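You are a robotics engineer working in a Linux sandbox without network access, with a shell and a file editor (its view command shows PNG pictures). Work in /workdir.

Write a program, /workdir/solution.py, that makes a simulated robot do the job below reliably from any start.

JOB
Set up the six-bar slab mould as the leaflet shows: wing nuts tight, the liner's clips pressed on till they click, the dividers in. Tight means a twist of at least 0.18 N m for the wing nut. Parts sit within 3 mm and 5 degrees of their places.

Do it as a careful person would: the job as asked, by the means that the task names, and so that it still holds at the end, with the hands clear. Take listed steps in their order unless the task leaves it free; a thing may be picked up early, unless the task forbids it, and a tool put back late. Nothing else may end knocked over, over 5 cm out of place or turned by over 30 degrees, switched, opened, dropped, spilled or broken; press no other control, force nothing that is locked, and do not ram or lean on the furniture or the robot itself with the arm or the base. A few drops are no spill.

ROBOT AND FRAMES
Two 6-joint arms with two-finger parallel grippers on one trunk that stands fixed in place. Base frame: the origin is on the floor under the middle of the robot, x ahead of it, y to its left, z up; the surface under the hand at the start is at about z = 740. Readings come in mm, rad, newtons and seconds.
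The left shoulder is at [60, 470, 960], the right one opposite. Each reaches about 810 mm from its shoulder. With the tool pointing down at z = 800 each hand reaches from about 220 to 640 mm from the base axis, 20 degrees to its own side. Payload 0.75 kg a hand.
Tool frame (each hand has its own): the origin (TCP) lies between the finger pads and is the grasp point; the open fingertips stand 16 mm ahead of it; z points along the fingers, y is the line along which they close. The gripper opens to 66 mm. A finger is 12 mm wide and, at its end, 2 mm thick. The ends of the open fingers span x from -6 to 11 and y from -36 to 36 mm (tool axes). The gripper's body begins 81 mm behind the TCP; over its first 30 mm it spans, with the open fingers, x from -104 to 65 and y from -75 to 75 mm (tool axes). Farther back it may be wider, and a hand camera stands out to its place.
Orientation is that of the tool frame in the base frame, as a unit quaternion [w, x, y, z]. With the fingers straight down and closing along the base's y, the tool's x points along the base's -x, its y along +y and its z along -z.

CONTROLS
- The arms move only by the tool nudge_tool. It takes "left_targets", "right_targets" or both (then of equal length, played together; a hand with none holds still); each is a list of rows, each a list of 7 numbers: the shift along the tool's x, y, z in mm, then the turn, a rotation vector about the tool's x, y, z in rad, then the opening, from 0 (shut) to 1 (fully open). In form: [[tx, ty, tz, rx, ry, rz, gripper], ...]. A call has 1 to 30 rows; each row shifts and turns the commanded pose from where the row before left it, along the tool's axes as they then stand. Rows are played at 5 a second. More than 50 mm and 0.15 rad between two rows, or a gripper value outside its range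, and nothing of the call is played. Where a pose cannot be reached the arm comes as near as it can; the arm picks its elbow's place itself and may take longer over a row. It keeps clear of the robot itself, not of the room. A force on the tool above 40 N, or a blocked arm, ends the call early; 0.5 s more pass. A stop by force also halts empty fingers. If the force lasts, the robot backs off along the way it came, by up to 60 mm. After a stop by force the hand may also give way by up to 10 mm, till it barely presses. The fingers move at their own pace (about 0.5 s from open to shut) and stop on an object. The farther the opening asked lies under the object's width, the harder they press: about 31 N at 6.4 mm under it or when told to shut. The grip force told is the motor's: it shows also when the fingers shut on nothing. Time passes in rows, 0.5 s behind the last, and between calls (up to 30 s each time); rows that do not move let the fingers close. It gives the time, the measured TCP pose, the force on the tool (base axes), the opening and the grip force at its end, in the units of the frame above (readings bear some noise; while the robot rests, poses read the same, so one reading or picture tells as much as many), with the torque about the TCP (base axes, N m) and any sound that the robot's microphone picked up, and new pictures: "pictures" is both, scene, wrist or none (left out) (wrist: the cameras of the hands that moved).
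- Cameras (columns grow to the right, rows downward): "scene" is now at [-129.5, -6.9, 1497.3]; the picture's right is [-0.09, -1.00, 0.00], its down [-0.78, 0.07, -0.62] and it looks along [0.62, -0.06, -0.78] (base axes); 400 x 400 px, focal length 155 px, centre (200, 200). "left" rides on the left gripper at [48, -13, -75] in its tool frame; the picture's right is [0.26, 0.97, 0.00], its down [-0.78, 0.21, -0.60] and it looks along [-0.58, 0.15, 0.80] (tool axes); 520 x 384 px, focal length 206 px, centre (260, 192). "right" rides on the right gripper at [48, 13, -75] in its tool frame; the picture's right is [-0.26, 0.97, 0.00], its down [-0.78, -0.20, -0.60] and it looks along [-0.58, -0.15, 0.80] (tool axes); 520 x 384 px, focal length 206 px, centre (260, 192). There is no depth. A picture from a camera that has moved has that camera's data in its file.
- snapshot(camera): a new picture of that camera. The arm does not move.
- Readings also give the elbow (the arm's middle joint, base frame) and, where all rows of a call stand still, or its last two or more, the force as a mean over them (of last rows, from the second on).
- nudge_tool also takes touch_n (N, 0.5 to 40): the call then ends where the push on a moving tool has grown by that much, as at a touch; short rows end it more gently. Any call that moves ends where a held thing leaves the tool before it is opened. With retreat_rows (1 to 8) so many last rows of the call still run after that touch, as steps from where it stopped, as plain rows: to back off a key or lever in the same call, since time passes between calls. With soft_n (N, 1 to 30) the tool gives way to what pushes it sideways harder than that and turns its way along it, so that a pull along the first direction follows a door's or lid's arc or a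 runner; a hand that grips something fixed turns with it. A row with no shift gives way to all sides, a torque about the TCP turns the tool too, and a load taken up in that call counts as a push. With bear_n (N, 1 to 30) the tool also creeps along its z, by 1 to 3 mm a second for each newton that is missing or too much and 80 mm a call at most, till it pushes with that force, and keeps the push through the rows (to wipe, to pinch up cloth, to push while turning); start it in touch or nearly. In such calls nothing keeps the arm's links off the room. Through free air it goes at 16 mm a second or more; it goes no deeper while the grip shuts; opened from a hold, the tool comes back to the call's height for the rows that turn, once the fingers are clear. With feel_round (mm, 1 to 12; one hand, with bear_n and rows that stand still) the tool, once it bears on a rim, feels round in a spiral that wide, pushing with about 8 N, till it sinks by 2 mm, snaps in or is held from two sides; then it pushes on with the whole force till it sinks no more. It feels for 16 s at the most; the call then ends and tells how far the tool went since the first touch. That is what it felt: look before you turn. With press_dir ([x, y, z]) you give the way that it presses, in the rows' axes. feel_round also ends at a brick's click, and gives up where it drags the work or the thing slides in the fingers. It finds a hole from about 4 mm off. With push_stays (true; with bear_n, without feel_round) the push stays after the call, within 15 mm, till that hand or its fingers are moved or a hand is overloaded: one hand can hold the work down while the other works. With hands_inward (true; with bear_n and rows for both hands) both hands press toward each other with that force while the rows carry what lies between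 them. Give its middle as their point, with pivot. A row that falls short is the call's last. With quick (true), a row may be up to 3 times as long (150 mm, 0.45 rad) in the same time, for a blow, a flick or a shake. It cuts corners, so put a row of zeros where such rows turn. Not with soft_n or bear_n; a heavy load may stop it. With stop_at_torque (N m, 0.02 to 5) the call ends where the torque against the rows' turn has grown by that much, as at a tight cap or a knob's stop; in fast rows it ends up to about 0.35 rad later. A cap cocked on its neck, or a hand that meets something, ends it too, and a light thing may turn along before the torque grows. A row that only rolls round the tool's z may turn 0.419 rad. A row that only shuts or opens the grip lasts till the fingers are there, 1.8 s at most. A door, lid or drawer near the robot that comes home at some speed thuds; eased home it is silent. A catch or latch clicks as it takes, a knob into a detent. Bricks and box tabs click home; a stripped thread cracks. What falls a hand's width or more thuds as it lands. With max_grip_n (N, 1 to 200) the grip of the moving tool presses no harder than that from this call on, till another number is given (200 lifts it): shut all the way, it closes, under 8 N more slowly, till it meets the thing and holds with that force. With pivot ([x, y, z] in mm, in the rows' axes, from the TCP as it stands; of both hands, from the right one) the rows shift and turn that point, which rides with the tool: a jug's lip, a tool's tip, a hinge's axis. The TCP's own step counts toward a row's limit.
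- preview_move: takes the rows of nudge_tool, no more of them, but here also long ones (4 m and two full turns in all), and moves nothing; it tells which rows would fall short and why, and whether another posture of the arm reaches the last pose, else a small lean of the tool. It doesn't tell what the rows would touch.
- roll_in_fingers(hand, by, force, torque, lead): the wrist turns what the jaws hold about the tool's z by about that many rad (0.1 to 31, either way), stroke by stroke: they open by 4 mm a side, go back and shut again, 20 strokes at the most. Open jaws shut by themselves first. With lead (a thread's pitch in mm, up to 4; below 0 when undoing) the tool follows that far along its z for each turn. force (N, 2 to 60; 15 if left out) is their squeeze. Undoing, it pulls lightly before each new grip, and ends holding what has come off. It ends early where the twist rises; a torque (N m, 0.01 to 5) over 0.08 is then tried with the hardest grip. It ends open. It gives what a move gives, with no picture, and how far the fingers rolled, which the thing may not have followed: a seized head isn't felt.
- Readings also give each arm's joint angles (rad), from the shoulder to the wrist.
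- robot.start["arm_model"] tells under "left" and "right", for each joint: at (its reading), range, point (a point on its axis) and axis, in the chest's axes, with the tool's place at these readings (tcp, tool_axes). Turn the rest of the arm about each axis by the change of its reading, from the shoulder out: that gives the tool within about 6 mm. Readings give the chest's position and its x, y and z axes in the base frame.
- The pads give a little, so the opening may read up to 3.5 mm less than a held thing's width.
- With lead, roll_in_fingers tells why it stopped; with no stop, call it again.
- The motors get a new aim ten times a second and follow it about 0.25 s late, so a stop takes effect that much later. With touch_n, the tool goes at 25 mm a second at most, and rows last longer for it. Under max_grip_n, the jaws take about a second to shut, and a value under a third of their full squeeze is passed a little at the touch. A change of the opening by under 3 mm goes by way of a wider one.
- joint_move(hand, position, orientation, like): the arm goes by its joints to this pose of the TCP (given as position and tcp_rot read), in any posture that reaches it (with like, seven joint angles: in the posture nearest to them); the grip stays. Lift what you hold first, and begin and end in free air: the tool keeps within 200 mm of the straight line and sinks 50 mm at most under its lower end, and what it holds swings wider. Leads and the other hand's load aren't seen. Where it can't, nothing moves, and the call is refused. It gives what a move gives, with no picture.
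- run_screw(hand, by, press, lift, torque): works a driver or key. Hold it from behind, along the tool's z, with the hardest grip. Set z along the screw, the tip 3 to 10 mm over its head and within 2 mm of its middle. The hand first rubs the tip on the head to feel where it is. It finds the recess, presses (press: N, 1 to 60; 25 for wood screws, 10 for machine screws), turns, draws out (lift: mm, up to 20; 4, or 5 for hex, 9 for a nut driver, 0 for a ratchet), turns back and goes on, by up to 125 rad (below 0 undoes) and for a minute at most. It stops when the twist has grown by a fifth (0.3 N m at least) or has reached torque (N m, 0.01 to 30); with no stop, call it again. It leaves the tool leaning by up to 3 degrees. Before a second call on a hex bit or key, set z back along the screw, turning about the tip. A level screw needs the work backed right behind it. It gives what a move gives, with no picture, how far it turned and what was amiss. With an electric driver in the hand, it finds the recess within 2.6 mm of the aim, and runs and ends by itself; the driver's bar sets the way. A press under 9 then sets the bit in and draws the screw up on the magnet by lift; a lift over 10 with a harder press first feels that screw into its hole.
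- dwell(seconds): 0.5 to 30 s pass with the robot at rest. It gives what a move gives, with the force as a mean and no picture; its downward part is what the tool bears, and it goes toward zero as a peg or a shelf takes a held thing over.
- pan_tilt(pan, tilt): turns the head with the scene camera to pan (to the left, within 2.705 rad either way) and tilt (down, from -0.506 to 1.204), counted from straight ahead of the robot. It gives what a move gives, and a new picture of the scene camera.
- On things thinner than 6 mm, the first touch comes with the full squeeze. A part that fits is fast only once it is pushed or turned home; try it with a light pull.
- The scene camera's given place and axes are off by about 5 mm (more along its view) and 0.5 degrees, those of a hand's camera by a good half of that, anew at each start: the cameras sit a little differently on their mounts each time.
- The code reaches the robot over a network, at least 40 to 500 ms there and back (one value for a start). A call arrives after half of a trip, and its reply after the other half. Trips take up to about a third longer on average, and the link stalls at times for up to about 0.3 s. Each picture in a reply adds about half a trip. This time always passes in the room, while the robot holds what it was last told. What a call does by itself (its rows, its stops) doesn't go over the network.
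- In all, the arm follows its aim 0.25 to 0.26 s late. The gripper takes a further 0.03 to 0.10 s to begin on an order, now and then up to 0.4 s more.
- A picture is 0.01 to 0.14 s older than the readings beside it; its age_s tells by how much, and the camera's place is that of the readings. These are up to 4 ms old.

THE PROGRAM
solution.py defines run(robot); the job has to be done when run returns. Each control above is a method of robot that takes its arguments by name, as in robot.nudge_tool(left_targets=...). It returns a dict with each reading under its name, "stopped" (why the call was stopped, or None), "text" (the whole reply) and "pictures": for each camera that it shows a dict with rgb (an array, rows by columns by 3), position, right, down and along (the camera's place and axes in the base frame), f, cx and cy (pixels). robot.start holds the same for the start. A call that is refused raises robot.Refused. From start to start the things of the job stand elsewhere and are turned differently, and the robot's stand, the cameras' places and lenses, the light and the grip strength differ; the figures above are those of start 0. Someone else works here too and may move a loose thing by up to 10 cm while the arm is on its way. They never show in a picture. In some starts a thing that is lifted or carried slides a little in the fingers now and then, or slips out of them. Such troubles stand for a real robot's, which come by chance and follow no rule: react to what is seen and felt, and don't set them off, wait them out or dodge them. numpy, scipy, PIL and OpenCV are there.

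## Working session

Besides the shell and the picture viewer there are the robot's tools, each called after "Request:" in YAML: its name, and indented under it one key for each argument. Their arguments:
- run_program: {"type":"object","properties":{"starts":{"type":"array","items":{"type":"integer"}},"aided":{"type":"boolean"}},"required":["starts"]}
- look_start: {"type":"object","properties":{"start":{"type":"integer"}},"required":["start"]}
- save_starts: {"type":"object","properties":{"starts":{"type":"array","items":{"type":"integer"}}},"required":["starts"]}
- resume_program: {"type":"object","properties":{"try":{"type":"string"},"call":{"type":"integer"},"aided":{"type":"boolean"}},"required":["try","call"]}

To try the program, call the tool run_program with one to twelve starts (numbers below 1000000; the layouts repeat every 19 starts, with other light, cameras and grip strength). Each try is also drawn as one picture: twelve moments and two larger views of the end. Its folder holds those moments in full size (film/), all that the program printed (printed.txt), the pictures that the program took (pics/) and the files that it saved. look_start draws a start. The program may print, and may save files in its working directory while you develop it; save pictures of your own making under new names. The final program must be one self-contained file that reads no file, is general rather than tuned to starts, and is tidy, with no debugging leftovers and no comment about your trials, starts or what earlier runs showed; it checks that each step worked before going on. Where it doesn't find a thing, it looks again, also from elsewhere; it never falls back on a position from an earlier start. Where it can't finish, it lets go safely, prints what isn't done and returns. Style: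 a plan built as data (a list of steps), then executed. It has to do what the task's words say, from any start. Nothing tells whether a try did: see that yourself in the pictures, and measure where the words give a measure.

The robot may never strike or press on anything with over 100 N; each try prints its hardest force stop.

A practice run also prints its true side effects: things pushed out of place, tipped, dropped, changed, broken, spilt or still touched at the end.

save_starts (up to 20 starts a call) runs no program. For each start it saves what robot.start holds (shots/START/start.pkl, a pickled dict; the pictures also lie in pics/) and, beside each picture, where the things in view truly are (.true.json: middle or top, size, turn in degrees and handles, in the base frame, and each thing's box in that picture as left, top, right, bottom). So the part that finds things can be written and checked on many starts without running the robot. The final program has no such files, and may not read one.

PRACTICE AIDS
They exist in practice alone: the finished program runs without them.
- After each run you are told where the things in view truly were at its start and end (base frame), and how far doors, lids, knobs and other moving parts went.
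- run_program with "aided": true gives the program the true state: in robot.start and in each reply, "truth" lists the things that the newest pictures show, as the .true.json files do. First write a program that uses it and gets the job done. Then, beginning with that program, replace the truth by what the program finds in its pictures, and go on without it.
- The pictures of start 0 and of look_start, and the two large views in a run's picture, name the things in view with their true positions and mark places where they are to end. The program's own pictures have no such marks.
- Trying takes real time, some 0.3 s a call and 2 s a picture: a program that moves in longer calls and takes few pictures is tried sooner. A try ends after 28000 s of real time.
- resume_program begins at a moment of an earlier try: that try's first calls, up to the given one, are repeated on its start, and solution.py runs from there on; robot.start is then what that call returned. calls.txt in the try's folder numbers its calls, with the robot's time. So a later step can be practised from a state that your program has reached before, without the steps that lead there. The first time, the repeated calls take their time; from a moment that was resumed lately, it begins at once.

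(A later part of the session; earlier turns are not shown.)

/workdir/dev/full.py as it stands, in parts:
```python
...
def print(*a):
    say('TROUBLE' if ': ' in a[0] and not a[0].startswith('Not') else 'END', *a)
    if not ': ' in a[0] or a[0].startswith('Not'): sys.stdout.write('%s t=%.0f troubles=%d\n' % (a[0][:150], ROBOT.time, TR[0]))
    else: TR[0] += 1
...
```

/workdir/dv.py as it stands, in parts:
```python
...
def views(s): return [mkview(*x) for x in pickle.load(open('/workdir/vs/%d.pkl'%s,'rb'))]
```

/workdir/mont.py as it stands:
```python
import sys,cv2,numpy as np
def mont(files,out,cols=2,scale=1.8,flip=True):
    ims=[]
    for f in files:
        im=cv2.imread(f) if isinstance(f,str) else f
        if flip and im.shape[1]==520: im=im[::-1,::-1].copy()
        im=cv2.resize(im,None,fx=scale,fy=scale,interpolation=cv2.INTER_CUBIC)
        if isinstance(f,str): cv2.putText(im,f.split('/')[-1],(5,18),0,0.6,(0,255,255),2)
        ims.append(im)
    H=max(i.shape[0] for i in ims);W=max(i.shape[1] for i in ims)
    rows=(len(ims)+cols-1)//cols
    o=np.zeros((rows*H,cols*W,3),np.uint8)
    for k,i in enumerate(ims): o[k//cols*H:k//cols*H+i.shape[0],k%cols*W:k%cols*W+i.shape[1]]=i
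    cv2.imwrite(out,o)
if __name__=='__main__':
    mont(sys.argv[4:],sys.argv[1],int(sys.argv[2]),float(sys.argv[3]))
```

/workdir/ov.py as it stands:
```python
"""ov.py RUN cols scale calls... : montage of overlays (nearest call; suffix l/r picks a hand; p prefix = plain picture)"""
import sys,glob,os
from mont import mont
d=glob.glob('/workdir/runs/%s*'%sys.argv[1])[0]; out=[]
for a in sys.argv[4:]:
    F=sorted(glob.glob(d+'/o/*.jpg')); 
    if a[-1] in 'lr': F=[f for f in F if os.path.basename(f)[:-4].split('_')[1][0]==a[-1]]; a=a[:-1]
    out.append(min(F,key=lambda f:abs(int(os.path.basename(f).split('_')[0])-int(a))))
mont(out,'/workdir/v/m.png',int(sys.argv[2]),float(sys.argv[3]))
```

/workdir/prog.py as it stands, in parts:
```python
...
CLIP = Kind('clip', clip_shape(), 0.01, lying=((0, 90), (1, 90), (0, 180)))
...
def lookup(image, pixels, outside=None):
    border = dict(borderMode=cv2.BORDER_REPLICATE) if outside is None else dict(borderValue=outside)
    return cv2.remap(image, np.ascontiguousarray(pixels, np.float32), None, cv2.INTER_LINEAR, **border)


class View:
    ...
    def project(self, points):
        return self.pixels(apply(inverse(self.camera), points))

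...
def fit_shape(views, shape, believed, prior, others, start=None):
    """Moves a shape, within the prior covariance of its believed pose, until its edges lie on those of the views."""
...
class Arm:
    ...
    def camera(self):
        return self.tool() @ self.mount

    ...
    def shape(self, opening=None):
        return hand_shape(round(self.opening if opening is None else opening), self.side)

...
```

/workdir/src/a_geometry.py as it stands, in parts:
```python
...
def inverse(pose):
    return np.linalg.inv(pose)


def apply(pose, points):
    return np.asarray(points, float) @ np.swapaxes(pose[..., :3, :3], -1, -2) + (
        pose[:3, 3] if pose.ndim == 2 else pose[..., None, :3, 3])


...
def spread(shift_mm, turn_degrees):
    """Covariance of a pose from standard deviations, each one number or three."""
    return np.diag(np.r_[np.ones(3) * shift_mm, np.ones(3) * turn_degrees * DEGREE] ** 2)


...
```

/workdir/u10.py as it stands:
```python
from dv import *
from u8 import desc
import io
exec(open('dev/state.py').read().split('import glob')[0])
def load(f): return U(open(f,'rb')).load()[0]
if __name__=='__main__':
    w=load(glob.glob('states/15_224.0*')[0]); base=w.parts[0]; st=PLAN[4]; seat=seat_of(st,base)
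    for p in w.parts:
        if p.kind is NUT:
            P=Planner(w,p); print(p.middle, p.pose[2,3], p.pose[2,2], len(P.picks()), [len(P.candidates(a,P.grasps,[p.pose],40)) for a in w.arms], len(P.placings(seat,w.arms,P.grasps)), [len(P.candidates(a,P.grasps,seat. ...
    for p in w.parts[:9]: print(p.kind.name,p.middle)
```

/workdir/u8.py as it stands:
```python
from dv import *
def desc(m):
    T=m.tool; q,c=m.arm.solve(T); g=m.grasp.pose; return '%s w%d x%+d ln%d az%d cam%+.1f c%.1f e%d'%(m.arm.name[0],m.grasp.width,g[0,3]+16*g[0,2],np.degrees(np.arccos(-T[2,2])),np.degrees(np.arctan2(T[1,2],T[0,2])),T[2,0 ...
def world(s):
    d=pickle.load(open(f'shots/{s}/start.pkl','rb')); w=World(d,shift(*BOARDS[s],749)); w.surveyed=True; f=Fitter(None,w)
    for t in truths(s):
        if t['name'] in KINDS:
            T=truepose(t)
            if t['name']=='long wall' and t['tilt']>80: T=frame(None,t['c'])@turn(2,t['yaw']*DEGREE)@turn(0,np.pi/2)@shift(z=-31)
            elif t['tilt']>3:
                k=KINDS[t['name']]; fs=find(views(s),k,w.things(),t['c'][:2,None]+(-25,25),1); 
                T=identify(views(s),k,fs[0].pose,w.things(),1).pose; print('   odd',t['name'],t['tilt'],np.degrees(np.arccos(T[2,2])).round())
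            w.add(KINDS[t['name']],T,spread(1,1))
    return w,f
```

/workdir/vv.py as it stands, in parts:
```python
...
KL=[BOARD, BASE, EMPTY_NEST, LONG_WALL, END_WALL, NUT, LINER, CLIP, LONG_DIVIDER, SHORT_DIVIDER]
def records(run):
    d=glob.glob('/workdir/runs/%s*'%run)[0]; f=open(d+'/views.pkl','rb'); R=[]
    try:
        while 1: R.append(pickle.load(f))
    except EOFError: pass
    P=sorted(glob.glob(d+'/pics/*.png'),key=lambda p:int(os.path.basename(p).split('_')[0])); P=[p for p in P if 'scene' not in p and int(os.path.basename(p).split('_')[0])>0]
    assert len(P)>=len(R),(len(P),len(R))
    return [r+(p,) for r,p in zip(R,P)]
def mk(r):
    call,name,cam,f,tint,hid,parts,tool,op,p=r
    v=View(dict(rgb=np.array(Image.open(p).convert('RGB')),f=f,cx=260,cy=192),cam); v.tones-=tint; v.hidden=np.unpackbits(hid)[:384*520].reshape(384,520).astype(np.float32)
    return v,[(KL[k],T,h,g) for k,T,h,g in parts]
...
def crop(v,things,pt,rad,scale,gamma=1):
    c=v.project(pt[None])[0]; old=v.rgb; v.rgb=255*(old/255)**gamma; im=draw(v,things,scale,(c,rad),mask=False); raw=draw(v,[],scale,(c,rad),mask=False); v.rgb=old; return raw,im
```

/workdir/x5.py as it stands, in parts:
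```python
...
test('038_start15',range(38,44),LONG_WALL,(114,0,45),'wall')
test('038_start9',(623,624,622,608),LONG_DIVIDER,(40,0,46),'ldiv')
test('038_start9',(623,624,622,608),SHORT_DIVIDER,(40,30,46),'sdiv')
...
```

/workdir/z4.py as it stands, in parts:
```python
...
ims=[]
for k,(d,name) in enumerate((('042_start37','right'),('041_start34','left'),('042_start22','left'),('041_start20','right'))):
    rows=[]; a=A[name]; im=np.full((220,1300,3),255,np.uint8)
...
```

```bash
cd /workdir && sed -n '325,400p' /tmp/l37.txt | cut -c1-170; grep -h 'heard' runs/0[34]*/log.txt | sed 's/.*heard: //; s/ |.*//' | sort | uniq -c;  python3 ov.py 042_start37 3 0.45 483l 487l 490l 494l 494r 502l 502r 505l 505r
```

```text
STEP put in the long divider [958 2078s cpu 378]
GIVEN UP put in the long divider
STEP put in the left short divider [965 2097s cpu 378]
TROUBLE put in the left short divider: the fingers do not get round the short divider
  [971 2110s] jump right short divider 37.3 94 85.9 94 [ 5.39 -0.64 0.38 -0.06 -0.02 -0.03]
STEP put in the left short divider [973 2116s cpu 387]
  [980 2139s] took short divider [4. 0.] right w 3 2.0 True lean 45.1 [-6. 4.9 -4. ]
  [981 2140s] approach right early 15.0 lean 45.1 cost 3.5
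TROUBLE put in the left short divider: the right arm did not get where it was sent
STEP put in the left short divider [984 2151s cpu 391]
  [984 2151s] approach right early 15.0 lean 45.4 cost 3.8
  [986 2155s] align [-0.1 0.6 0.1] [0.1 0.7 0.2] 0
  [988 2158s] depth [[-0.2 -1.3 48.3] [-0.2 -1.6 48.5]] 0
  [989 2161s] down [[ 0.8 -0.8 15.6] [ 0.8 -0.6 14.9]]
  [993 2164s] jump right short divider 61.8 369 97.5 281 [ 0.19 -0.28 1.9 0.01 0. 0. ]
  [993 2164s] left at [[0. 0.7 1.9] [0. 0.2 1.9]] 0 (([40., 33., 46.]), -180.0, 0)
STEP put in the right short divider [993 2164s cpu 395]
  [997 2176s] took short divider [ 0. -0.] right w 3 1.9 True lean 30.4 [ 0.7 -0.5 0.2]
  [998 2177s] approach right early 5.0 lean 30.1 cost 0.4
  [1000 2184s] align [ 0. -0.7 -0.7] [0. 1. 0.8] 0
  [1002 2186s] depth [[ 0.6 -0.6 53.5] [ 0.6 -0.7 52.9]] 0
  [1003 2190s] down [[-0.4 0.1 4.7] [-0.4 -0.7 4.3]]
  [1009 2201s] left at [[ 0.8 -0.6 0.8] [ 0.8 -1.2 0.6]] 0 (([ 41., -29.,  46.]), 1.0, 0)
STEP check the mould [1009 2201s cpu 402]
  [1012 2209s] review base 3 [0. 0. 0.3] 0 None
  [1012 2209s] review long wall 3 [1.1 0.5 0.2] 0 (([-35.,   2.,  45.]), -90.0, 0)
  [1012 2209s] review long wall 2 [0.9 0.3 0.2] 1 (([114.,   2.,  45.]), -90.0, 180)
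  [1012 2209s] review end wall 2 [0.5 0.1 0.2] 0 (([ 40., 104.,  45.]), 0.0, 0)
  [1012 2209s] review end wall 1 [0.4 0. 0.1] 0 (([  40., -100.,   45.]), 180.0, 0)
  [1012 2209s] review liner 3 [0.7 1.1 0.8] 0 (([40.,  2., 45.]), -90.0, 0)
  [1012 2209s] review short divider 3 [0.8 1.7 0.2] 0 (([40., 33., 46.]), -180.0, 0)
  [1012 2209s] review short divider 3 [1. 0.9 0. ] 0 (([ 41., -29.,  46.]), 1.0, 0)
  [1012 2209s] review clip 2 [1.2 3.6 0.2] 0 (([-31., -60.,  75.]), 91.0, 0)
  [1017 2221s] review clip 2 [0.7 0.5 0.9] 1 (([112., -60.,  75.]), -91.0, 0)
   !! 1019 nudge_tool heard: snap | 
  [1022 2231s] review wing nut 2 [5.4 5.8 0.8] 0 (([114., 130.,  86.]), -31.0, 0)
  [1022 2231s] review wing nut 2 [35.3 15.9 0.6] 0 (([ 114., -126.,   86.]), 158.0, 0)
  [1022 2231s] review wing nut 3 [2.7 2.6 0.4] 0 (([-34., 129.,  86.]), 64.0, 0)
  [1022 2231s] review wing nut 4 [0.5 1.4 0.6] 0 (([ -34., -127.,   86.]), -1.0, 0)
  [1022 2231s] review clip 3 [0.6 2. 0.6] 0 (([111.,  65.,  75.]), 90.0, 0)
  [1022 2231s] review clip 4 [0.7 1.4 0.7] 0 (([-32.,  64.,  75.]), -90.0, 0)
END The mould is set up.
      3 pop
     21 snap
      2 thud
```

View /workdir/v/m.png

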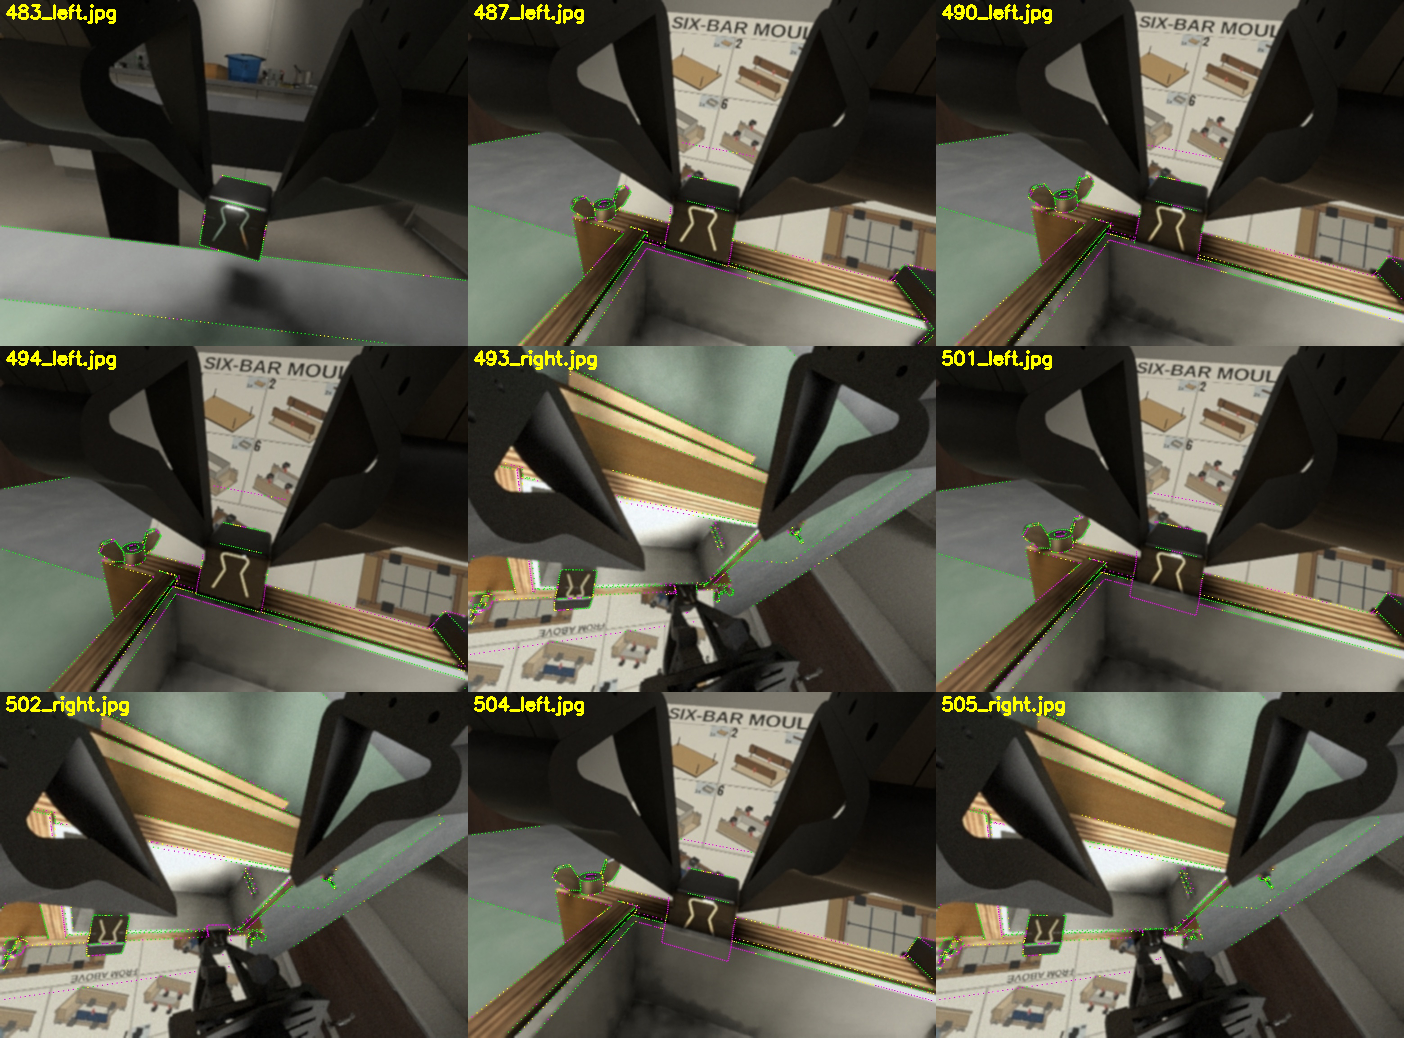

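```bash
cd /workdir && cat src/c_*.py; sed -n 1,75p src/b_*.py
```

```text
# ---------------------------------------------------------------- pictures and edges

RANDOM = np.random.default_rng(0)
MODEL_ERROR = 0.22  # mm
TOP_TONES, SIDE_TONES, HUE_SPREAD = (np.array(column, np.float32) for column in zip(*COLOURS.values()))
ROOM, STEEL, GREEN = (MATERIALS.index(name) for name in ('room', 'steel', 'green'))


def tones(rgb):
    """Brightness, redness and blueness, on a scale that a change of light only shifts."""
    red, green, blue = np.moveaxis(np.log(np.asarray(rgb, np.float32) + 12), -1, 0)
    return np.stack([(red + green + blue) / 3, 2.5 * (red - green), 2.5 * (blue - green)], -1)


def lookup(image, pixels, outside=None):
    border = dict(borderMode=cv2.BORDER_REPLICATE) if outside is None else dict(borderValue=outside)
    return cv2.remap(image, np.ascontiguousarray(pixels, np.float32), None, cv2.INTER_LINEAR, **border)


class View:
    """A picture with the pose of its camera; `hidden` marks the pixels that show the robot."""

    def __init__(self, picture, camera):
        self.camera, self.focal = camera, picture['f']
        self.middle = np.array([picture['cx'], picture['cy']]) - 0.5
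        self.rgb = cv2.GaussianBlur(picture['rgb'].astype(np.float32), (0, 0), 0.6)
        self.light = cv2.GaussianBlur((picture['rgb'].astype(np.float32) / 255) ** 2.2, (0, 0), 0.6)
        self.tones = tones(self.rgb)
        self.size = np.array(self.rgb.shape[1::-1])
        self.hidden = np.zeros(self.rgb.shape[:2], np.float32)
        self.depth = np.full(self.hidden.shape, 1e6, np.float32)

    def pixels(self, local):
        return local[..., :2] / np.maximum(local[..., 2:], 1.0) * self.focal + self.middle

    def project(self, points):
        return self.pixels(apply(inverse(self.camera), points))

    def backdrop(self, things):
        """What the known things put behind each pixel: its depth, its material and whether it faces up."""
        pixels = np.stack(np.meshgrid(*(np.arange(1.5, size, 4) for size in self.size)), -1)
        depth, _, material, normal = cast(self.camera, things, (pixels.reshape(-1, 2) - self.middle) / self.focal)
        return [values.reshape(pixels.shape[:2]).repeat(4, 0).repeat(4, 1) for values in (depth, material, normal[:, 2] > 0.7)]

    def green_tint(self, things):
        """The camera's colour cast, from how the green board shows."""
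        hues = (self.tones[(self.backdrop(things)[1] == GREEN) & (self.hidden == 0)] - TOP_TONES[GREEN]) * (0, 1, 1)
        hues = hues[norm(hues) < 0.35]
        return np.median(hues, 0) if len(hues) else np.zeros(3)

    def outline(self, clouds, grow=0):
        """The pixels within the outlines of convex clouds of points."""
        mask = np.zeros(self.hidden.shape, np.uint8)
        for cloud in clouds:
            local = apply(inverse(self.camera), cloud)
            ahead, behind = local[local[:, 2] >= 4], local[local[:, 2] < 4]
            if len(ahead):
                share = (ahead[:, None, 2:] - 4) / (ahead[:, None, 2:] - behind[:, 2:])
                cut = (ahead[:, None] + share * (behind - ahead[:, None])).reshape(-1, 3)
                cv2.fillConvexPoly(mask, cv2.convexHull(np.rint(self.pixels(np.vstack([ahead, cut]))).astype(np.int32)), 1)
        return (cv2.dilate if grow > 0 else cv2.erode)(mask, np.ones((2 * abs(grow) + 1,) * 2)) > 0

    def hide(self, clouds):
        """Hides what is dark or grey within the outlines of these clouds."""
        level = self.rgb.max(2)
        dark = (level < 75) & self.outline(clouds, 5)
        sheen = (level < 130) & (self.rgb.min(2) > 0.88 * level) & self.outline(clouds)
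        hidden = cv2.morphologyEx((dark | sheen).astype(np.uint8), cv2.MORPH_CLOSE, np.ones((5, 5)))
        self.hidden = cv2.dilate(hidden, np.ones((5, 5))).astype(np.float32)


def cast(camera, things, slopes):
    """Follows rays (x/z, y/z in the camera) into things, given as (shape, pose).

    Returns for each ray the depth, the thing's number, its material and the normal of the face that it hits."""
    planes, corners = [], []
    for shape, pose in things:
        local = inverse(pose) @ camera
        planes.append(shape.planes @ local)
        corners.append(apply(inverse(local), shape.corners))
    planes, corners = np.vstack(planes), np.vstack(corners)
    owner = np.concatenate([np.full(len(shape.solids), i) for i, (shape, _) in enumerate(things)])
    materials = np.concatenate([shape.materials for shape, _ in things])
    flat = corners[..., :2] / np.maximum(corners[..., 2:], 1e-3)
    low, high = flat.min(1), flat.max(1)
    near = np.flatnonzero((corners[..., 2].max(1) > 0) & (low < slopes.max(0)).all(1) & (high > slopes.min(0)).all(1))
    ray, solid = np.nonzero(((slopes[:, None] > low[near]) & (slopes[:, None] < high[near])).all(2))
    solid = near[solid]
    faces = planes[solid]
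    rate = faces[..., 0] * slopes[ray, :1] + faces[..., 1] * slopes[ray, 1:] + faces[..., 2]
    reach = -faces[..., 3] / np.where(np.abs(rate) < 1e-12, 1e-12, rate)
    entry = np.where(rate < 0, reach, -np.inf)
    face, entry = entry.argmax(1), entry.max(1)
    hits = np.flatnonzero((entry > 1) & (entry < np.where(rate >= 0, reach, np.inf).min(1)))
    hits = hits[np.argsort(-entry[hits])]
    depth, thing = np.full(len(slopes), 1e6), np.full(len(slopes), -1)
    material, normal = np.zeros(len(slopes), int), np.zeros((len(slopes), 3))
    depth[ray[hits]], thing[ray[hits]] = entry[hits], owner[solid[hits]]
    material[ray[hits]], normal[ray[hits]] = materials[solid[hits]], faces[hits, face[hits], :3] @ camera[:3, :3].T
    return depth, thing, material, normal


class Edges:
    """Points on the visible edges of one shape in one view, and what should show on either side of them."""

    def __init__(self, view, shape, pose, others):
        self.view = view
        local = inverse(view.camera) @ pose
        points = apply(local, shape.dots)
        pixels = view.pixels(points)
        keep = np.flatnonzero((points[:, 2] > 15) & (pixels > 2).all(1) & (pixels < view.size - 3).all(1))
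        along = 10 * (view.pixels(points[keep] + 0.1 * shape.steps[keep] @ local[:3, :3].T) - pixels[keep])
        gap = np.clip(norm(along).sum() / 900, 2.0, 6.0)
        spaced = np.diff(np.floor(np.cumsum(norm(along)) / gap + 0.5), prepend=0) > 0
        keep, across = keep[spaced], unit(along[spaced])[:, ::-1] * (-1, 1)
        self.count = 0
        if len(keep) < 6:
            return
        sides = np.vstack([pixels[keep] + offset * across for offset in (0.05, -0.05, 1.6, -1.6)])
        depth, thing, material, normal = (
            found.reshape(4, len(keep), *found.shape[1:])
            for found in cast(view.camera, [(shape, pose)] + others, (sides - view.middle) / view.focal))
        own = points[keep, 2]
        slack = 0.4 + 0.004 * own
        visible = (depth[:2].min(0) > own - slack) & ((thing[:2] == 0) & (np.abs(depth[:2] - own) < 4 * slack)).any(0)
        visible &= ((material[0] != material[1]) | ((normal[0] * normal[1]).sum(1) < 0.8)
                    | (np.abs(depth[0] - depth[1]) > 4 * slack))
        keep, material, up = keep[visible], material[:, visible], np.clip(normal[:, visible, 2:], 0, 1)
        self.count, self.pixels, self.across = len(keep), pixels[keep], across[visible]
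        expected = TOP_TONES[material] * up + SIDE_TONES[material] * (1 - up)
        self.expected, self.hue_spread = expected[2:], HUE_SPREAD[material[2:]]
        self.any_colour = np.isin(material[2:], (ROOM, STEEL)).any(0)
        self.plain = norm(self.expected[0] - self.expected[1]) < 0.25
        points = points[keep]
        self.blur = MODEL_ERROR * view.focal / points[:, 2]
        pull = self.across * view.focal / points[:, 2:]
        pull = np.c_[pull, -(pull * points[:, :2]).sum(1) / points[:, 2]] @ local[:3, :3]
        self.jacobian = np.c_[pull, np.cross(shape.dots[keep], pull)]

    def search(self, reach):
        """Looks across each edge, in half pixels: how well a step in colour fits there, and its exact offset."""
        offsets = np.arange(-reach - 3, reach + 3.01, 0.5)
        line = self.pixels[:, None] + self.across[:, None] * offsets[:, None]
        along = self.across[:, None, ::-1] * (1.2, -1.2)
        tone, light = (sum(lookup(image, line + k * along) for k in (-1, 0, 1)) / 3
                     for image in (self.view.tones, self.view.light))
        step, sharpness = tone[:, 9:-3] - tone[:, 3:-9], norm(light[:, 7:-5] - light[:, 5:-7])
        contrast = self.expected[0] - self.expected[1]
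        agreement = (unit(step) * unit(contrast)[:, None]).sum(2)
        agreement[self.any_colour | self.plain] = 0.8
        score = np.clip((agreement - 0.2) / 0.5, 0, 1) * norm(step) ** 2 / (norm(step) ** 2 + 0.12 ** 2)
        for side, expected, width in zip((tone[:, 10:-2], tone[:, 2:-10]), self.expected, self.hue_spread):
            width = width + 0.12 * norm(contrast[:, 1:])
            score *= 0.15 + 0.85 * np.exp(-0.125 * (norm(side[..., 1:] - expected[:, None, 1:]) / width[:, None]) ** 4)
        before, here, after = sharpness[:, :-2], sharpness[:, 1:-1], sharpness[:, 2:]
        peak = np.pad((here > before) & (here >= after), ((0, 0), (1, 1)))
        fine = np.pad(0.25 * (before - after) / np.minimum(before - 2 * here + after, -1e-9), ((0, 0), (1, 1)))
        hidden = lookup(self.view.hidden, line[:, 6:-6]) > 0.1
        return score * peak * ~hidden, offsets[6:-6] + np.clip(fine, -0.25, 0.25), hidden


@dataclass
class Fit:
    """A shape laid on pictures: its pose, what they tell about it, and the share of its edges that was found."""
    pose: np.ndarray
    information: np.ndarray
    count: int
    share: float

    @property
    def merit(self):
        """The share, less what chance may add to it when there are few edges."""
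        return self.share - 1.2 / np.sqrt(self.count + 1)


def rough_step(score, hidden, jacobian, prior, mean, doubt):
    """Draws poses and breeds the best ones: finds the right edges where many lie within `doubt` pixels."""
    middle, weight = score.shape[1] // 2, inverse(prior)
    seen = jacobian.T @ jacobian / len(jacobian)
    rows = np.arange(len(score))[::len(score) // 250 + 1]
    steps, brood, width = np.zeros((1, 6)), 700, doubt
    for sigma in np.geomspace(max(doubt / 3, 0.9), 0.8, 4):
        scatter = np.linalg.cholesky(inverse(weight * doubt / width / 1.5 + seen / (2 * width) ** 2))
        steps = np.vstack([steps, np.repeat(steps, brood, 0) + RANDOM.standard_normal((len(steps) * brood, 6)) @ scatter.T])
        near = ndimage.gaussian_filter1d(score[rows], 2 * sigma, axis=1, mode='constant') * 5 * sigma
        table = np.log(0.25 + np.where(hidden[rows], 0.3, np.minimum(near, 1)))
        table[:, [0, -1]] = np.log(0.3)
        columns = np.clip(np.rint(2 * steps @ jacobian[rows].T) + middle, 0, 2 * middle).astype(int)
        merit = 0.3 * table[np.arange(len(rows)), columns].sum(1) - 0.5 * ((steps - mean) @ weight * (steps - mean)).sum(1)
        steps, brood, width = steps[np.argsort(-merit)[:20]], 25, 0.15 * sigma
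    return steps[0]


def fit_shape(views, shape, believed, prior, others, start=None):
    """Moves a shape, within the prior covariance of its believed pose, until its edges lie on those of the views."""
    pose, weight, fit, doubt = believed if start is None else start, inverse(prior), None, None
    for _ in range(4):
        edges = [found for found in (Edges(view, shape, pose, others) for view in views) if found.count]
        if sum(found.count for found in edges) < 8:
            return None
        jacobian = np.vstack([found.jacobian for found in edges])
        doubt = doubt or np.sqrt(np.percentile((jacobian @ prior * jacobian).sum(1), 80))
        reach = int(np.clip(3.5 * doubt + 1, 3, 36))
        score, offset, hidden = map(np.vstack, zip(*(found.search(reach) for found in edges)))
        mean = to_vector(inverse(pose) @ believed)
        step = rough_step(score, hidden, jacobian, prior, mean, doubt) if doubt > 1 else np.zeros(6)
        blur, plain = (np.concatenate([getattr(found, name) for found in edges]) for name in ('blur', 'plain'))
        for sigma in np.hypot.outer((1.3, 1.0, 0.8, 0.55, 0.55), blur):
            miss = offset - (jacobian @ step)[:, None]
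            near = score * np.exp(-0.5 * (miss / sigma[:, None]) ** 2)
            found = near.sum(1)
            trust = found / (found + 0.15) / (3 * sigma ** 2)
            information = jacobian.T @ (jacobian * trust[:, None])
            pull = jacobian.T @ (trust * (near * miss).sum(1) / (found + 1e-9))
            step = step + np.linalg.solve(information + weight, pull + weight @ (mean - step))
        moved = jacobian @ step
        shown = ~hidden[np.arange(len(moved)), np.clip(np.rint(2 * moved) + 2 * reach, 0, 4 * reach).astype(int)]
        pose = pose @ from_vector(step)
        worth = shown * (1 - 0.5 * plain)
        fit = Fit(pose, information, int(shown.sum()), float(np.minimum(2 * found, 1) @ worth / max(worth.sum(), 1)))
        doubt = min(0.35 * np.abs(moved).max(), 0.6 * doubt)
        if np.abs(moved).max() < 2.5:
            break
    return fit


def best_fit(views, shape, believed, prior, others, tries):
    """The best of several fits that begin at different poses."""
    starts = [None] + [believed @ from_vector(step) for step in RANDOM.multivariate_normal(np.zeros(6), prior, tries - 1)]
    fits = [fit_shape(views, shape, believed, prior, others, start) for start in starts]
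    return max(filter(None, fits), key=lambda fit: fit.merit, default=None)


# ---------------------------------------------------------------- models of the things

# Tones of each material (see `tones`) on a face that looks up and on an upright one, and how much its hue varies.
COLOURS = {
    'room': ((4.3, 0.1, -0.2), (4.3, 0.1, -0.2), 0.6), 'table': ((4.9, 0, 0), (4.0, 0, -0.1), 0.12),
    'green': ((4.95, -0.23, -0.23), (3.9, 0.1, -0.5), 0.15), 'base': ((5.5, 0.08, -0.4), (3.9, 0.7, -1.2), 0.3),
    'wood': ((5.15, 0.5, -0.7), (4.35, 0.7, -1.2), 0.33), 'batten': ((5.3, 0.4, -0.65), (4.0, 0.45, -0.85), 0.3),
    'white': ((5.5, 0.05, -0.07), (5.05, 0.07, -0.16), 0.15), 'blue': ((5.2, -0.85, 0.6), (4.2, -0.5, 0.5), 0.35),
    'steel': ((5.1, 0.05, -0.1), (4.5, 0.1, -0.2), 0.5), 'hole': ((3.7, 0.7, -1.0), (3.7, 0.7, -1.0), 0.8),
    'black': ((4.4, 0.05, -0.05), (3.7, 0.0, -0.2), 0.38)}
MATERIALS = list(COLOURS)
MAX_FACES = 14


class Solid:
    """A convex piece of one material."""

    def __init__(self, points, material):
        self.points, self.material = np.array(points, float), MATERIALS.index(material)
        self.hull = ConvexHull(self.points)
        _, first = np.unique(np.round(self.hull.equations, 4), axis=0, return_index=True)
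        planes = self.hull.equations[first]
        self.planes = np.resize(planes, (MAX_FACES, 4))
        on_plane = (np.abs(self.points @ planes[:, :3].T + planes[:, 3]) < 1e-3).astype(int)
        self.edges = self.points[np.argwhere(np.triu(on_plane @ on_plane.T >= 2, 1))]
        self.corners = np.array(list(product(*zip(self.points.min(0), self.points.max(0)))))

    def skin(self, step):
        """Points all over the surface, about `step` apart."""
        found = []
        for a, b, c in self.points[self.hull.simplices]:
            count = int(2 * max(norm(b - a), norm(c - a), norm(c - b)) / step) + 1
            i, j = np.triu_indices(count + 1)
            found.append(a + np.outer(i, b - a) / count + np.outer(count - j, c - a) / count)
        found = np.vstack(found)
        _, first = np.unique(np.floor(found / step), axis=0, return_index=True)
        return np.vstack([self.points, found[first]])


def block(xs, ys, zs, material):
    return Solid(list(product(xs, ys, zs)), material)


def taper(low, high, material):
    """The solid between two rectangles, each given as (xs, ys, z)."""
    return Solid([(x, y, z) for xs, ys, z in (low, high) for x in xs for y in ys], material)


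def rod(x, y, radius, zs, material):
    angles = np.arange(12) * np.pi / 6
    return Solid([(x + radius * np.cos(a), y + radius * np.sin(a), z) for a in angles for z in zs], material)


class Shape:
    """Solids that move as one, with points along their edges."""

    def __init__(self, solids, step=1.0):
        self.solids = solids
        self.planes = np.array([solid.planes for solid in solids])
        self.corners = np.array([solid.corners for solid in solids])
        self.materials = np.array([solid.material for solid in solids])
        self.points = np.vstack([solid.points for solid in solids])
        self.low, self.high = self.points.min(0), self.points.max(0)
        self.centre, self.radius = (self.low + self.high) / 2, norm(self.high - self.low) / 2
        dots, steps = [], []
        for start, end in np.vstack([solid.edges for solid in solids]):
            count = int(round(norm(end - start) / step))
            dots += [start + np.outer(np.arange(count) + 0.5, end - start) / max(count, 1)]
            steps += [np.tile((end - start) / max(count, 1), (count, 1))]
        self.dots, self.steps = np.vstack(dots), np.vstack(steps)

    @lru_cache(maxsize=None)
    def skin(self, step):
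```

```bash
cd /workdir && export OMP_NUM_THREADS=1; ls runs/042_start37/pics | head -5; ls runs/042_start37/pics | wc -l; cat y2.py | head -30; ls *.py | tr '\n' ' '; grep -l views.pkl *.py
```

```text
000_left.json
000_left.png
000_right.json
000_right.png
000_scene.json
1172
from u10 import *
w=load('runs/041_start20/state_630.pkl'); f=Fitter.__new__(Fitter); f.world=w; f.base=f.guide=w.parts[0]; f.shunned=[]
st=[s for s in PLAN if 'far left clip' in s.name][0]; seat=f.seat_of(st)
p=[p for p in w.parts if p.kind is CLIP and not p.seated][0]; P=Planner(w,p); t=time.time()
for m in cheapest(P.placings(seat,w.arms,P.grasps),5): print(desc(m), np.degrees(np.arccos(m.pose[2,2])).round(), np.degrees(m.arm.solve(m.tool)[0]).round())
print(time.time()-t); way=P.way(seat); print(way[0],[m and desc(m) for m in way[1:]],time.time()-t)
build.py dimfit.py dimfit2.py dims.py dv.py e1.py e2.py e3.py ed.py fit.py geo.py kin.py mkviews.py mont.py ov.py prog.py solution.py t1.py t10.py t11.py t12.py t13.py t2.py t3.py t4.py t5.py t6.py t7.py t8.py t9.py u1.py u10.py u11.py u12.py u13.py u14.py u15.py u16.py u2.py u3.py u4.py u5.py u6.py u7.py u8.py u9.py vv.py w1.py w2.py w3.py w4.py w5.py x1.py x2.py x3.py x4.py x5.py y1.py y2.py z1.py z2.py z3.py z4.py z5.py solution.py
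vv.py
```

```bash
cd /workdir && export OMP_NUM_THREADS=1; cat vv.py; cat u10.py | head -20
```

```text
"""offline access to the views of a run"""
from dv import *
from PIL import Image
import json
KL=[BOARD, BASE, EMPTY_NEST, LONG_WALL, END_WALL, NUT, LINER, CLIP, LONG_DIVIDER, SHORT_DIVIDER]
def records(run):
    d=glob.glob('/workdir/runs/%s*'%run)[0]; f=open(d+'/views.pkl','rb'); R=[]
    try:
        while 1: R.append(pickle.load(f))
    except EOFError: pass
    P=sorted(glob.glob(d+'/pics/*.png'),key=lambda p:int(os.path.basename(p).split('_')[0])); P=[p for p in P if 'scene' not in p and int(os.path.basename(p).split('_')[0])>0]
    assert len(P)>=len(R),(len(P),len(R))
    return [r+(p,) for r,p in zip(R,P)]
def mk(r):
    call,name,cam,f,tint,hid,parts,tool,op,p=r
    v=View(dict(rgb=np.array(Image.open(p).convert('RGB')),f=f,cx=260,cy=192),cam); v.tones-=tint; v.hidden=np.unpackbits(hid)[:384*520].reshape(384,520).astype(np.float32)
    return v,[(KL[k],T,h,g) for k,T,h,g in parts]
def at(R,call): return min(R,key=lambda r:abs(r[0]-call))
def crop(v,things,pt,rad,scale,gamma=1):
    c=v.project(pt[None])[0]; old=v.rgb; v.rgb=255*(old/255)**gamma; im=draw(v,things,scale,(c,rad),mask=False); raw=draw(v,[],scale,(c,rad),mask=False); v.rgb=old; return raw,im
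from dv import *
from u8 import desc
import io
exec(open('dev/state.py').read().split('import glob')[0])
def load(f): return U(open(f,'rb')).load()[0]
if __name__=='__main__':
    w=load(glob.glob('states/15_224.0*')[0]); base=w.parts[0]; st=PLAN[4]; seat=seat_of(st,base)
    for p in w.parts:
        if p.kind is NUT:
            P=Planner(w,p); print(p.middle, p.pose[2,3], p.pose[2,2], len(P.picks()), [len(P.candidates(a,P.grasps,[p.pose],40)) for a in w.arms], len(P.placings(seat,w.arms,P.grasps)), [len(P.candidates(a,P.grasps,seat.goals,16)) for a in w.arms])
    for p in w.parts[:9]: print(p.kind.name,p.middle)
```

```bash
cd /workdir && export OMP_NUM_THREADS=1; cat > z6.py <<'E'
from vv import *
ims=[];raws=[]
for run in ('042_start37','041_start20','041_start34','042_start22'):
    R=records(run); last=-99
    for r in R:
        held=[(k,T) for k,T,h,g in r[6] if h==r[1] and KL[k] is CLIP]
        if held and r[0]>last+12:
            last=r[0]; v,parts=mk(r); T=held[0][1]
            a,b=crop(v,[(CLIP.shape,T)],apply(T,CLIP.shape.centre),50,2.6,.6)
            cv2.putText(b,'%s %d'%(run[-2:],r[0]),(3,14),0,.5,(0,255,255)); ims.append(b)
print(len(ims)); ims=ims[:25]
while len(ims)%5: ims.append(ims[0]*0)
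cv2.imwrite('v/p.png',np.vstack([np.hstack(ims[i:i+5]) for i in range(0,len(ims),5)]))
E
python3 z6.py
```

```text
36
```

View /workdir/v/p.png

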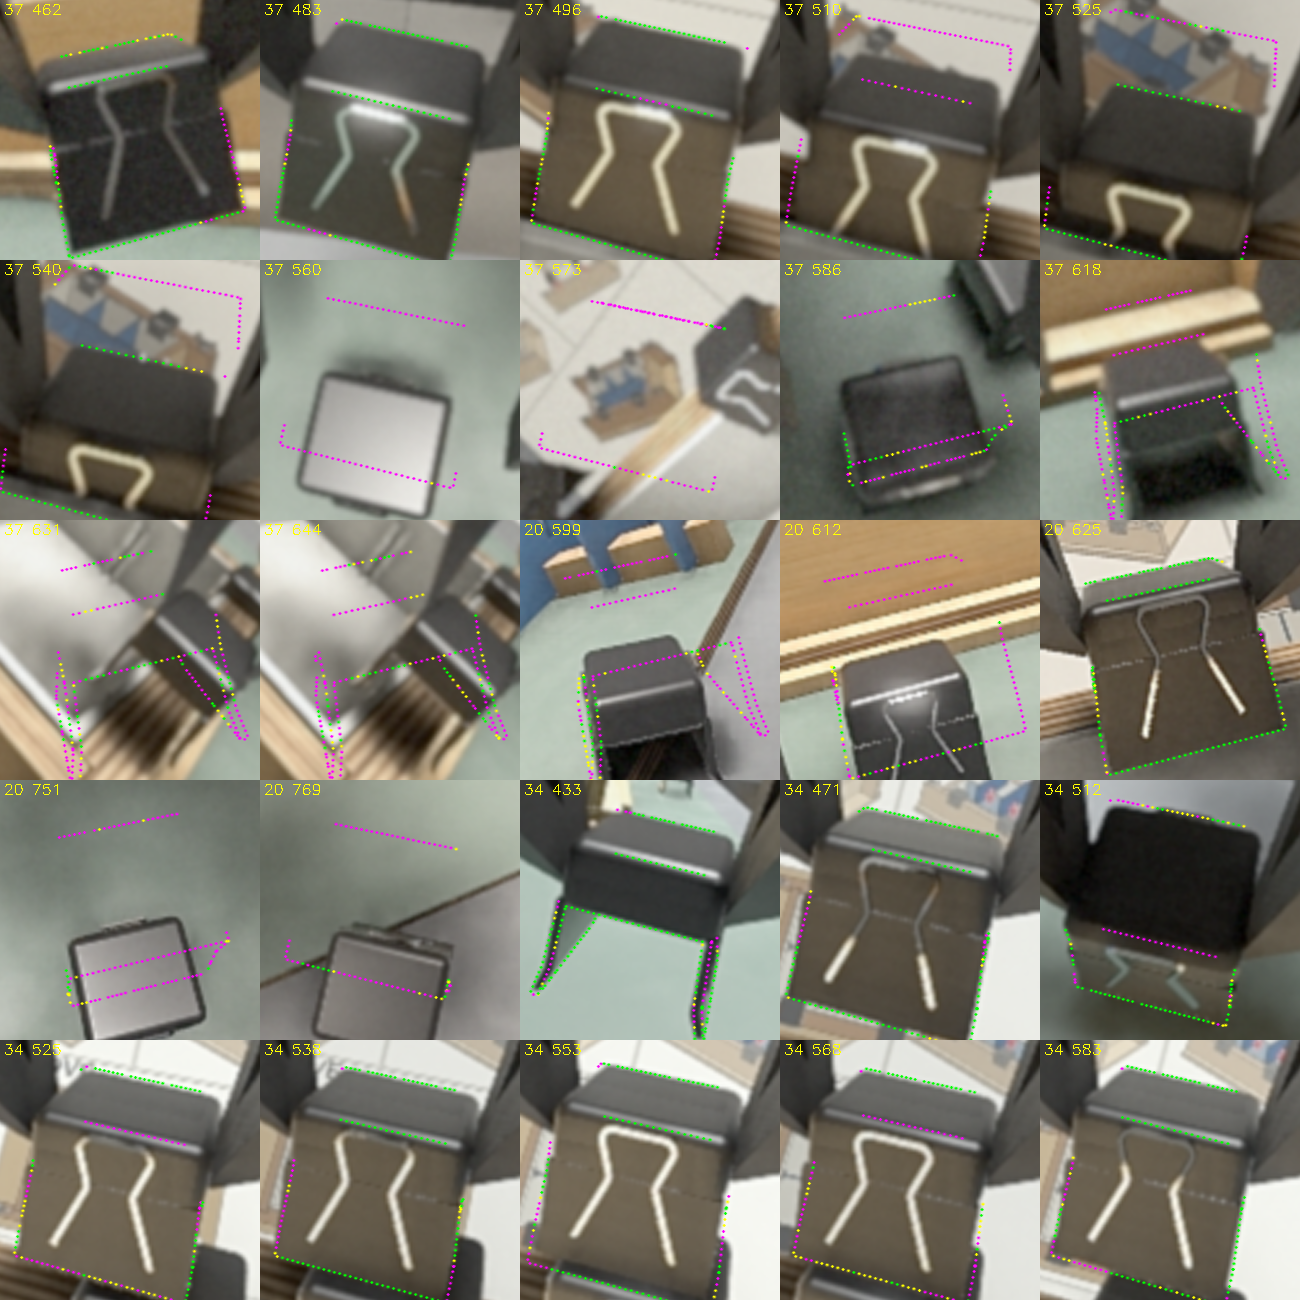

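```bash
cd /workdir && export OMP_NUM_THREADS=1; cat >> vv.py <<'E'
def records(run):
    d=glob.glob('/workdir/runs/%s*'%run)[0]; f=open(d+'/views.pkl','rb'); R=[]
    try:
        while 1: R.append(pickle.load(f))
    except EOFError: pass
    P=sorted(glob.glob(d+'/pics/*.png'),key=lambda p:int(os.path.basename(p).split('_')[0])); P=[p for p in P if 'scene' not in p and int(os.path.basename(p).split('_')[0])>0]
    out=[];i=0
    for r in R:
        o=cv2.imread(d+'/o/%03d_%s.jpg'%(r[0],r[1]),cv2.IMREAD_REDUCED_GRAYSCALE_8)[::-1,::-1].astype(float)
        c=[(np.abs(cv2.resize(cv2.imread(P[j],0),o.shape[::-1],interpolation=cv2.INTER_AREA)-o).mean()+.3*(j-i),j) for j in range(i,min(i+(1 if len(P)-i==len(R)-len(out) else 3),len(P)))]
        i=min(c)[1]; out.append(r+(P[i],)); i+=1
    return out
E
cat > z7.py <<'E'
from vv import *
G=[]
for run in ('042_start37','041_start20','041_start34','042_start22','038_start9'):
    R=records(run); pickle.dump(R,open('/tmp/R_%s.pkl'%run,'wb')); last=-99
    for r in R:
        held=[(k,T) for k,T,h,g in r[6] if h==r[1] and KL[k] is CLIP]
        if held and r[0]>last+8:
            v,parts=mk(r); T=held[0][1]; c=apply(inverse(T),v.camera[:3,3])
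            fit=fit_shape([v],CLIP.shape,T,spread(.3,.3),[])
            if abs(c[1])>50 and fit and fit.share>.68:
                last=r[0]
                xs,zs=np.meshgrid(np.arange(-20,20,.16),np.arange(32,-4,-.16))
                im=lookup(v.rgb,v.project(apply(T,np.stack([xs,0*xs+np.sign(c[1])*14.8,zs],-1))))
                im=(255*(im/255)**.6).astype(np.uint8)[:,:,::-1].copy()
                for x in range(-15,16,5): im[:,int((x+20)/.16)]=im[:,int((x+20)/.16)]*.7+(0,70,0)
                for z in range(0,31,5): im[int((32-z)/.16)]=im[int((32-z)/.16)]*.7+(0,70,0)
                cv2.putText(im,'%s %d %.2f'%(run[-2:],r[0],fit.share),(3,14),0,.5,(0,255,255)); G.append(im)
print(len(G)); G=G[:20]
while len(G)%5: G.append(G[0]*0)
cv2.imwrite('v/p.png',np.vstack([np.hstack(G[i:i+5]) for i in range(0,len(G),5)]))
E
python3 z7.py; cat dimfit2.py | head -40
```

```text
29
from dimfit import *
def rows(view,part,others,params,free=(0,1,5)):
    shape=part.kind.shape; f=fit_shape([view],shape,part.pose,spread(1.0,0.3),others)
    if f is None or f.count<20 or f.share<0.45: return
    e=Edges2(view,shape,f.pose,others)
    if not e.count: return
    sc,off,hid=e.search(4); near=sc*np.exp(-.5*(off/1.8)**2); k=near.argmax(1); i=np.arange(len(k)); w=near[i,k]; r=off[i,k]; ok=w>0.25
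    r=r+e.jacobian@to_vector(inverse(part.pose)@f.pose)
    P=[(e.jacobian[:,:3]*fn(e.dots)).sum(1)*(kind is part.kind) for kind,fn in params.values()]
    a,b=(lookup(view.light,(e.pixels+s*2.5*e.across)[None])[0].mean(1) for s in (1,-1))
    P.append((b-a)/(a+b)); P.append((b>0.85)*1.0-(a>0.85))
    return (e.jacobian@adjoint(inverse(part.pose)))[ok],e.jacobian[ok][:,list(free)]*(part.kind is not BOARD),np.array(P).T[ok],r[ok]
def solve2(acc,names):
    n=len(names)+2; x=np.zeros(n); X=[np.zeros(A.shape[1]) for A,B,r in acc]
    for it in range(8):
        H=np.eye(n)*1e-2; g=np.zeros(n); R=[]
        for j,(A,B,r) in enumerate(acc):
            res=r-A@X[j]-B@x; w=1/(1+(res/0.5)**2) if it else np.ones(len(r))
            Aw=A*w[:,None]; M=np.linalg.inv(A.T@Aw+1e-3*np.eye(A.shape[1])); X[j]=M@Aw.T@(r-B@x)
            S=Aw.T@B; H+=B.T@(B*w[:,None])-S.T@M@S; g+=B.T@(w*r)-S.T@M@(Aw.T@r); R.append(res)
        x=np.linalg.solve(H,g)
    sd=np.sqrt(np.diag(np.linalg.inv(H)))
    print(len(acc),'views, mad %.2f'%np.median(np.abs(np.concatenate(R))),' '.join('%s %+.2f(%.2f)'%t for t in zip(list(names)+['bias','sat'],x,sd)))
def pack(L):
    from scipy.linalg import block_diag
    return np.c_[np.vstack([l[0] for l in L]),block_diag(*[l[1] for l in L])],np.vstack([l[2] for l in L]),np.concatenate([l[3] for l in L])
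z=lambda h: sel(lambda d:abs(d[:,2]-h)<.06,sz)
if __name__=='__main__':
    params=dict(top=(BASE,z(BASE_TOP)),bottom=(BASE,z(0)),studtop=(BASE,z(STUD_TOP)),batten=(BOARD,z(7)),table=(BOARD,z(TABLE)),rack=(BOARD,z(20)),wall=(LONG_WALL,z(62)),wall0=(LONG_WALL,z(0)),ew=(END_WALL,z(62)),ew0=(END_WALL,z(0)),liner=(LINER,z(62)),liner0=(LINER,z(0)),
       hx=(BASE,sel(lambda d:abs(d[:,0])>94.9,sx)),hy=(BASE,sel(lambda d:abs(d[:,1])>144.9,sy)))
    acc=[]
    for s in eval(sys.argv[1]):
        w,V=replay(s)
        for t in truths(s):
            if t['name'] in ('long wall','end wall','small liner') and t['tilt']<2: w.add(KINDS[t['name']],truepose(t),spread(1,1))
        for v in V:
            L=[x for x in (rows(v,p,w.things([p]),params) for p in [w.board]+w.parts) if x is not None and len(x[3])>10]
            if len(L)>1: acc.append(pack(L))
    solve2(acc,params)
```

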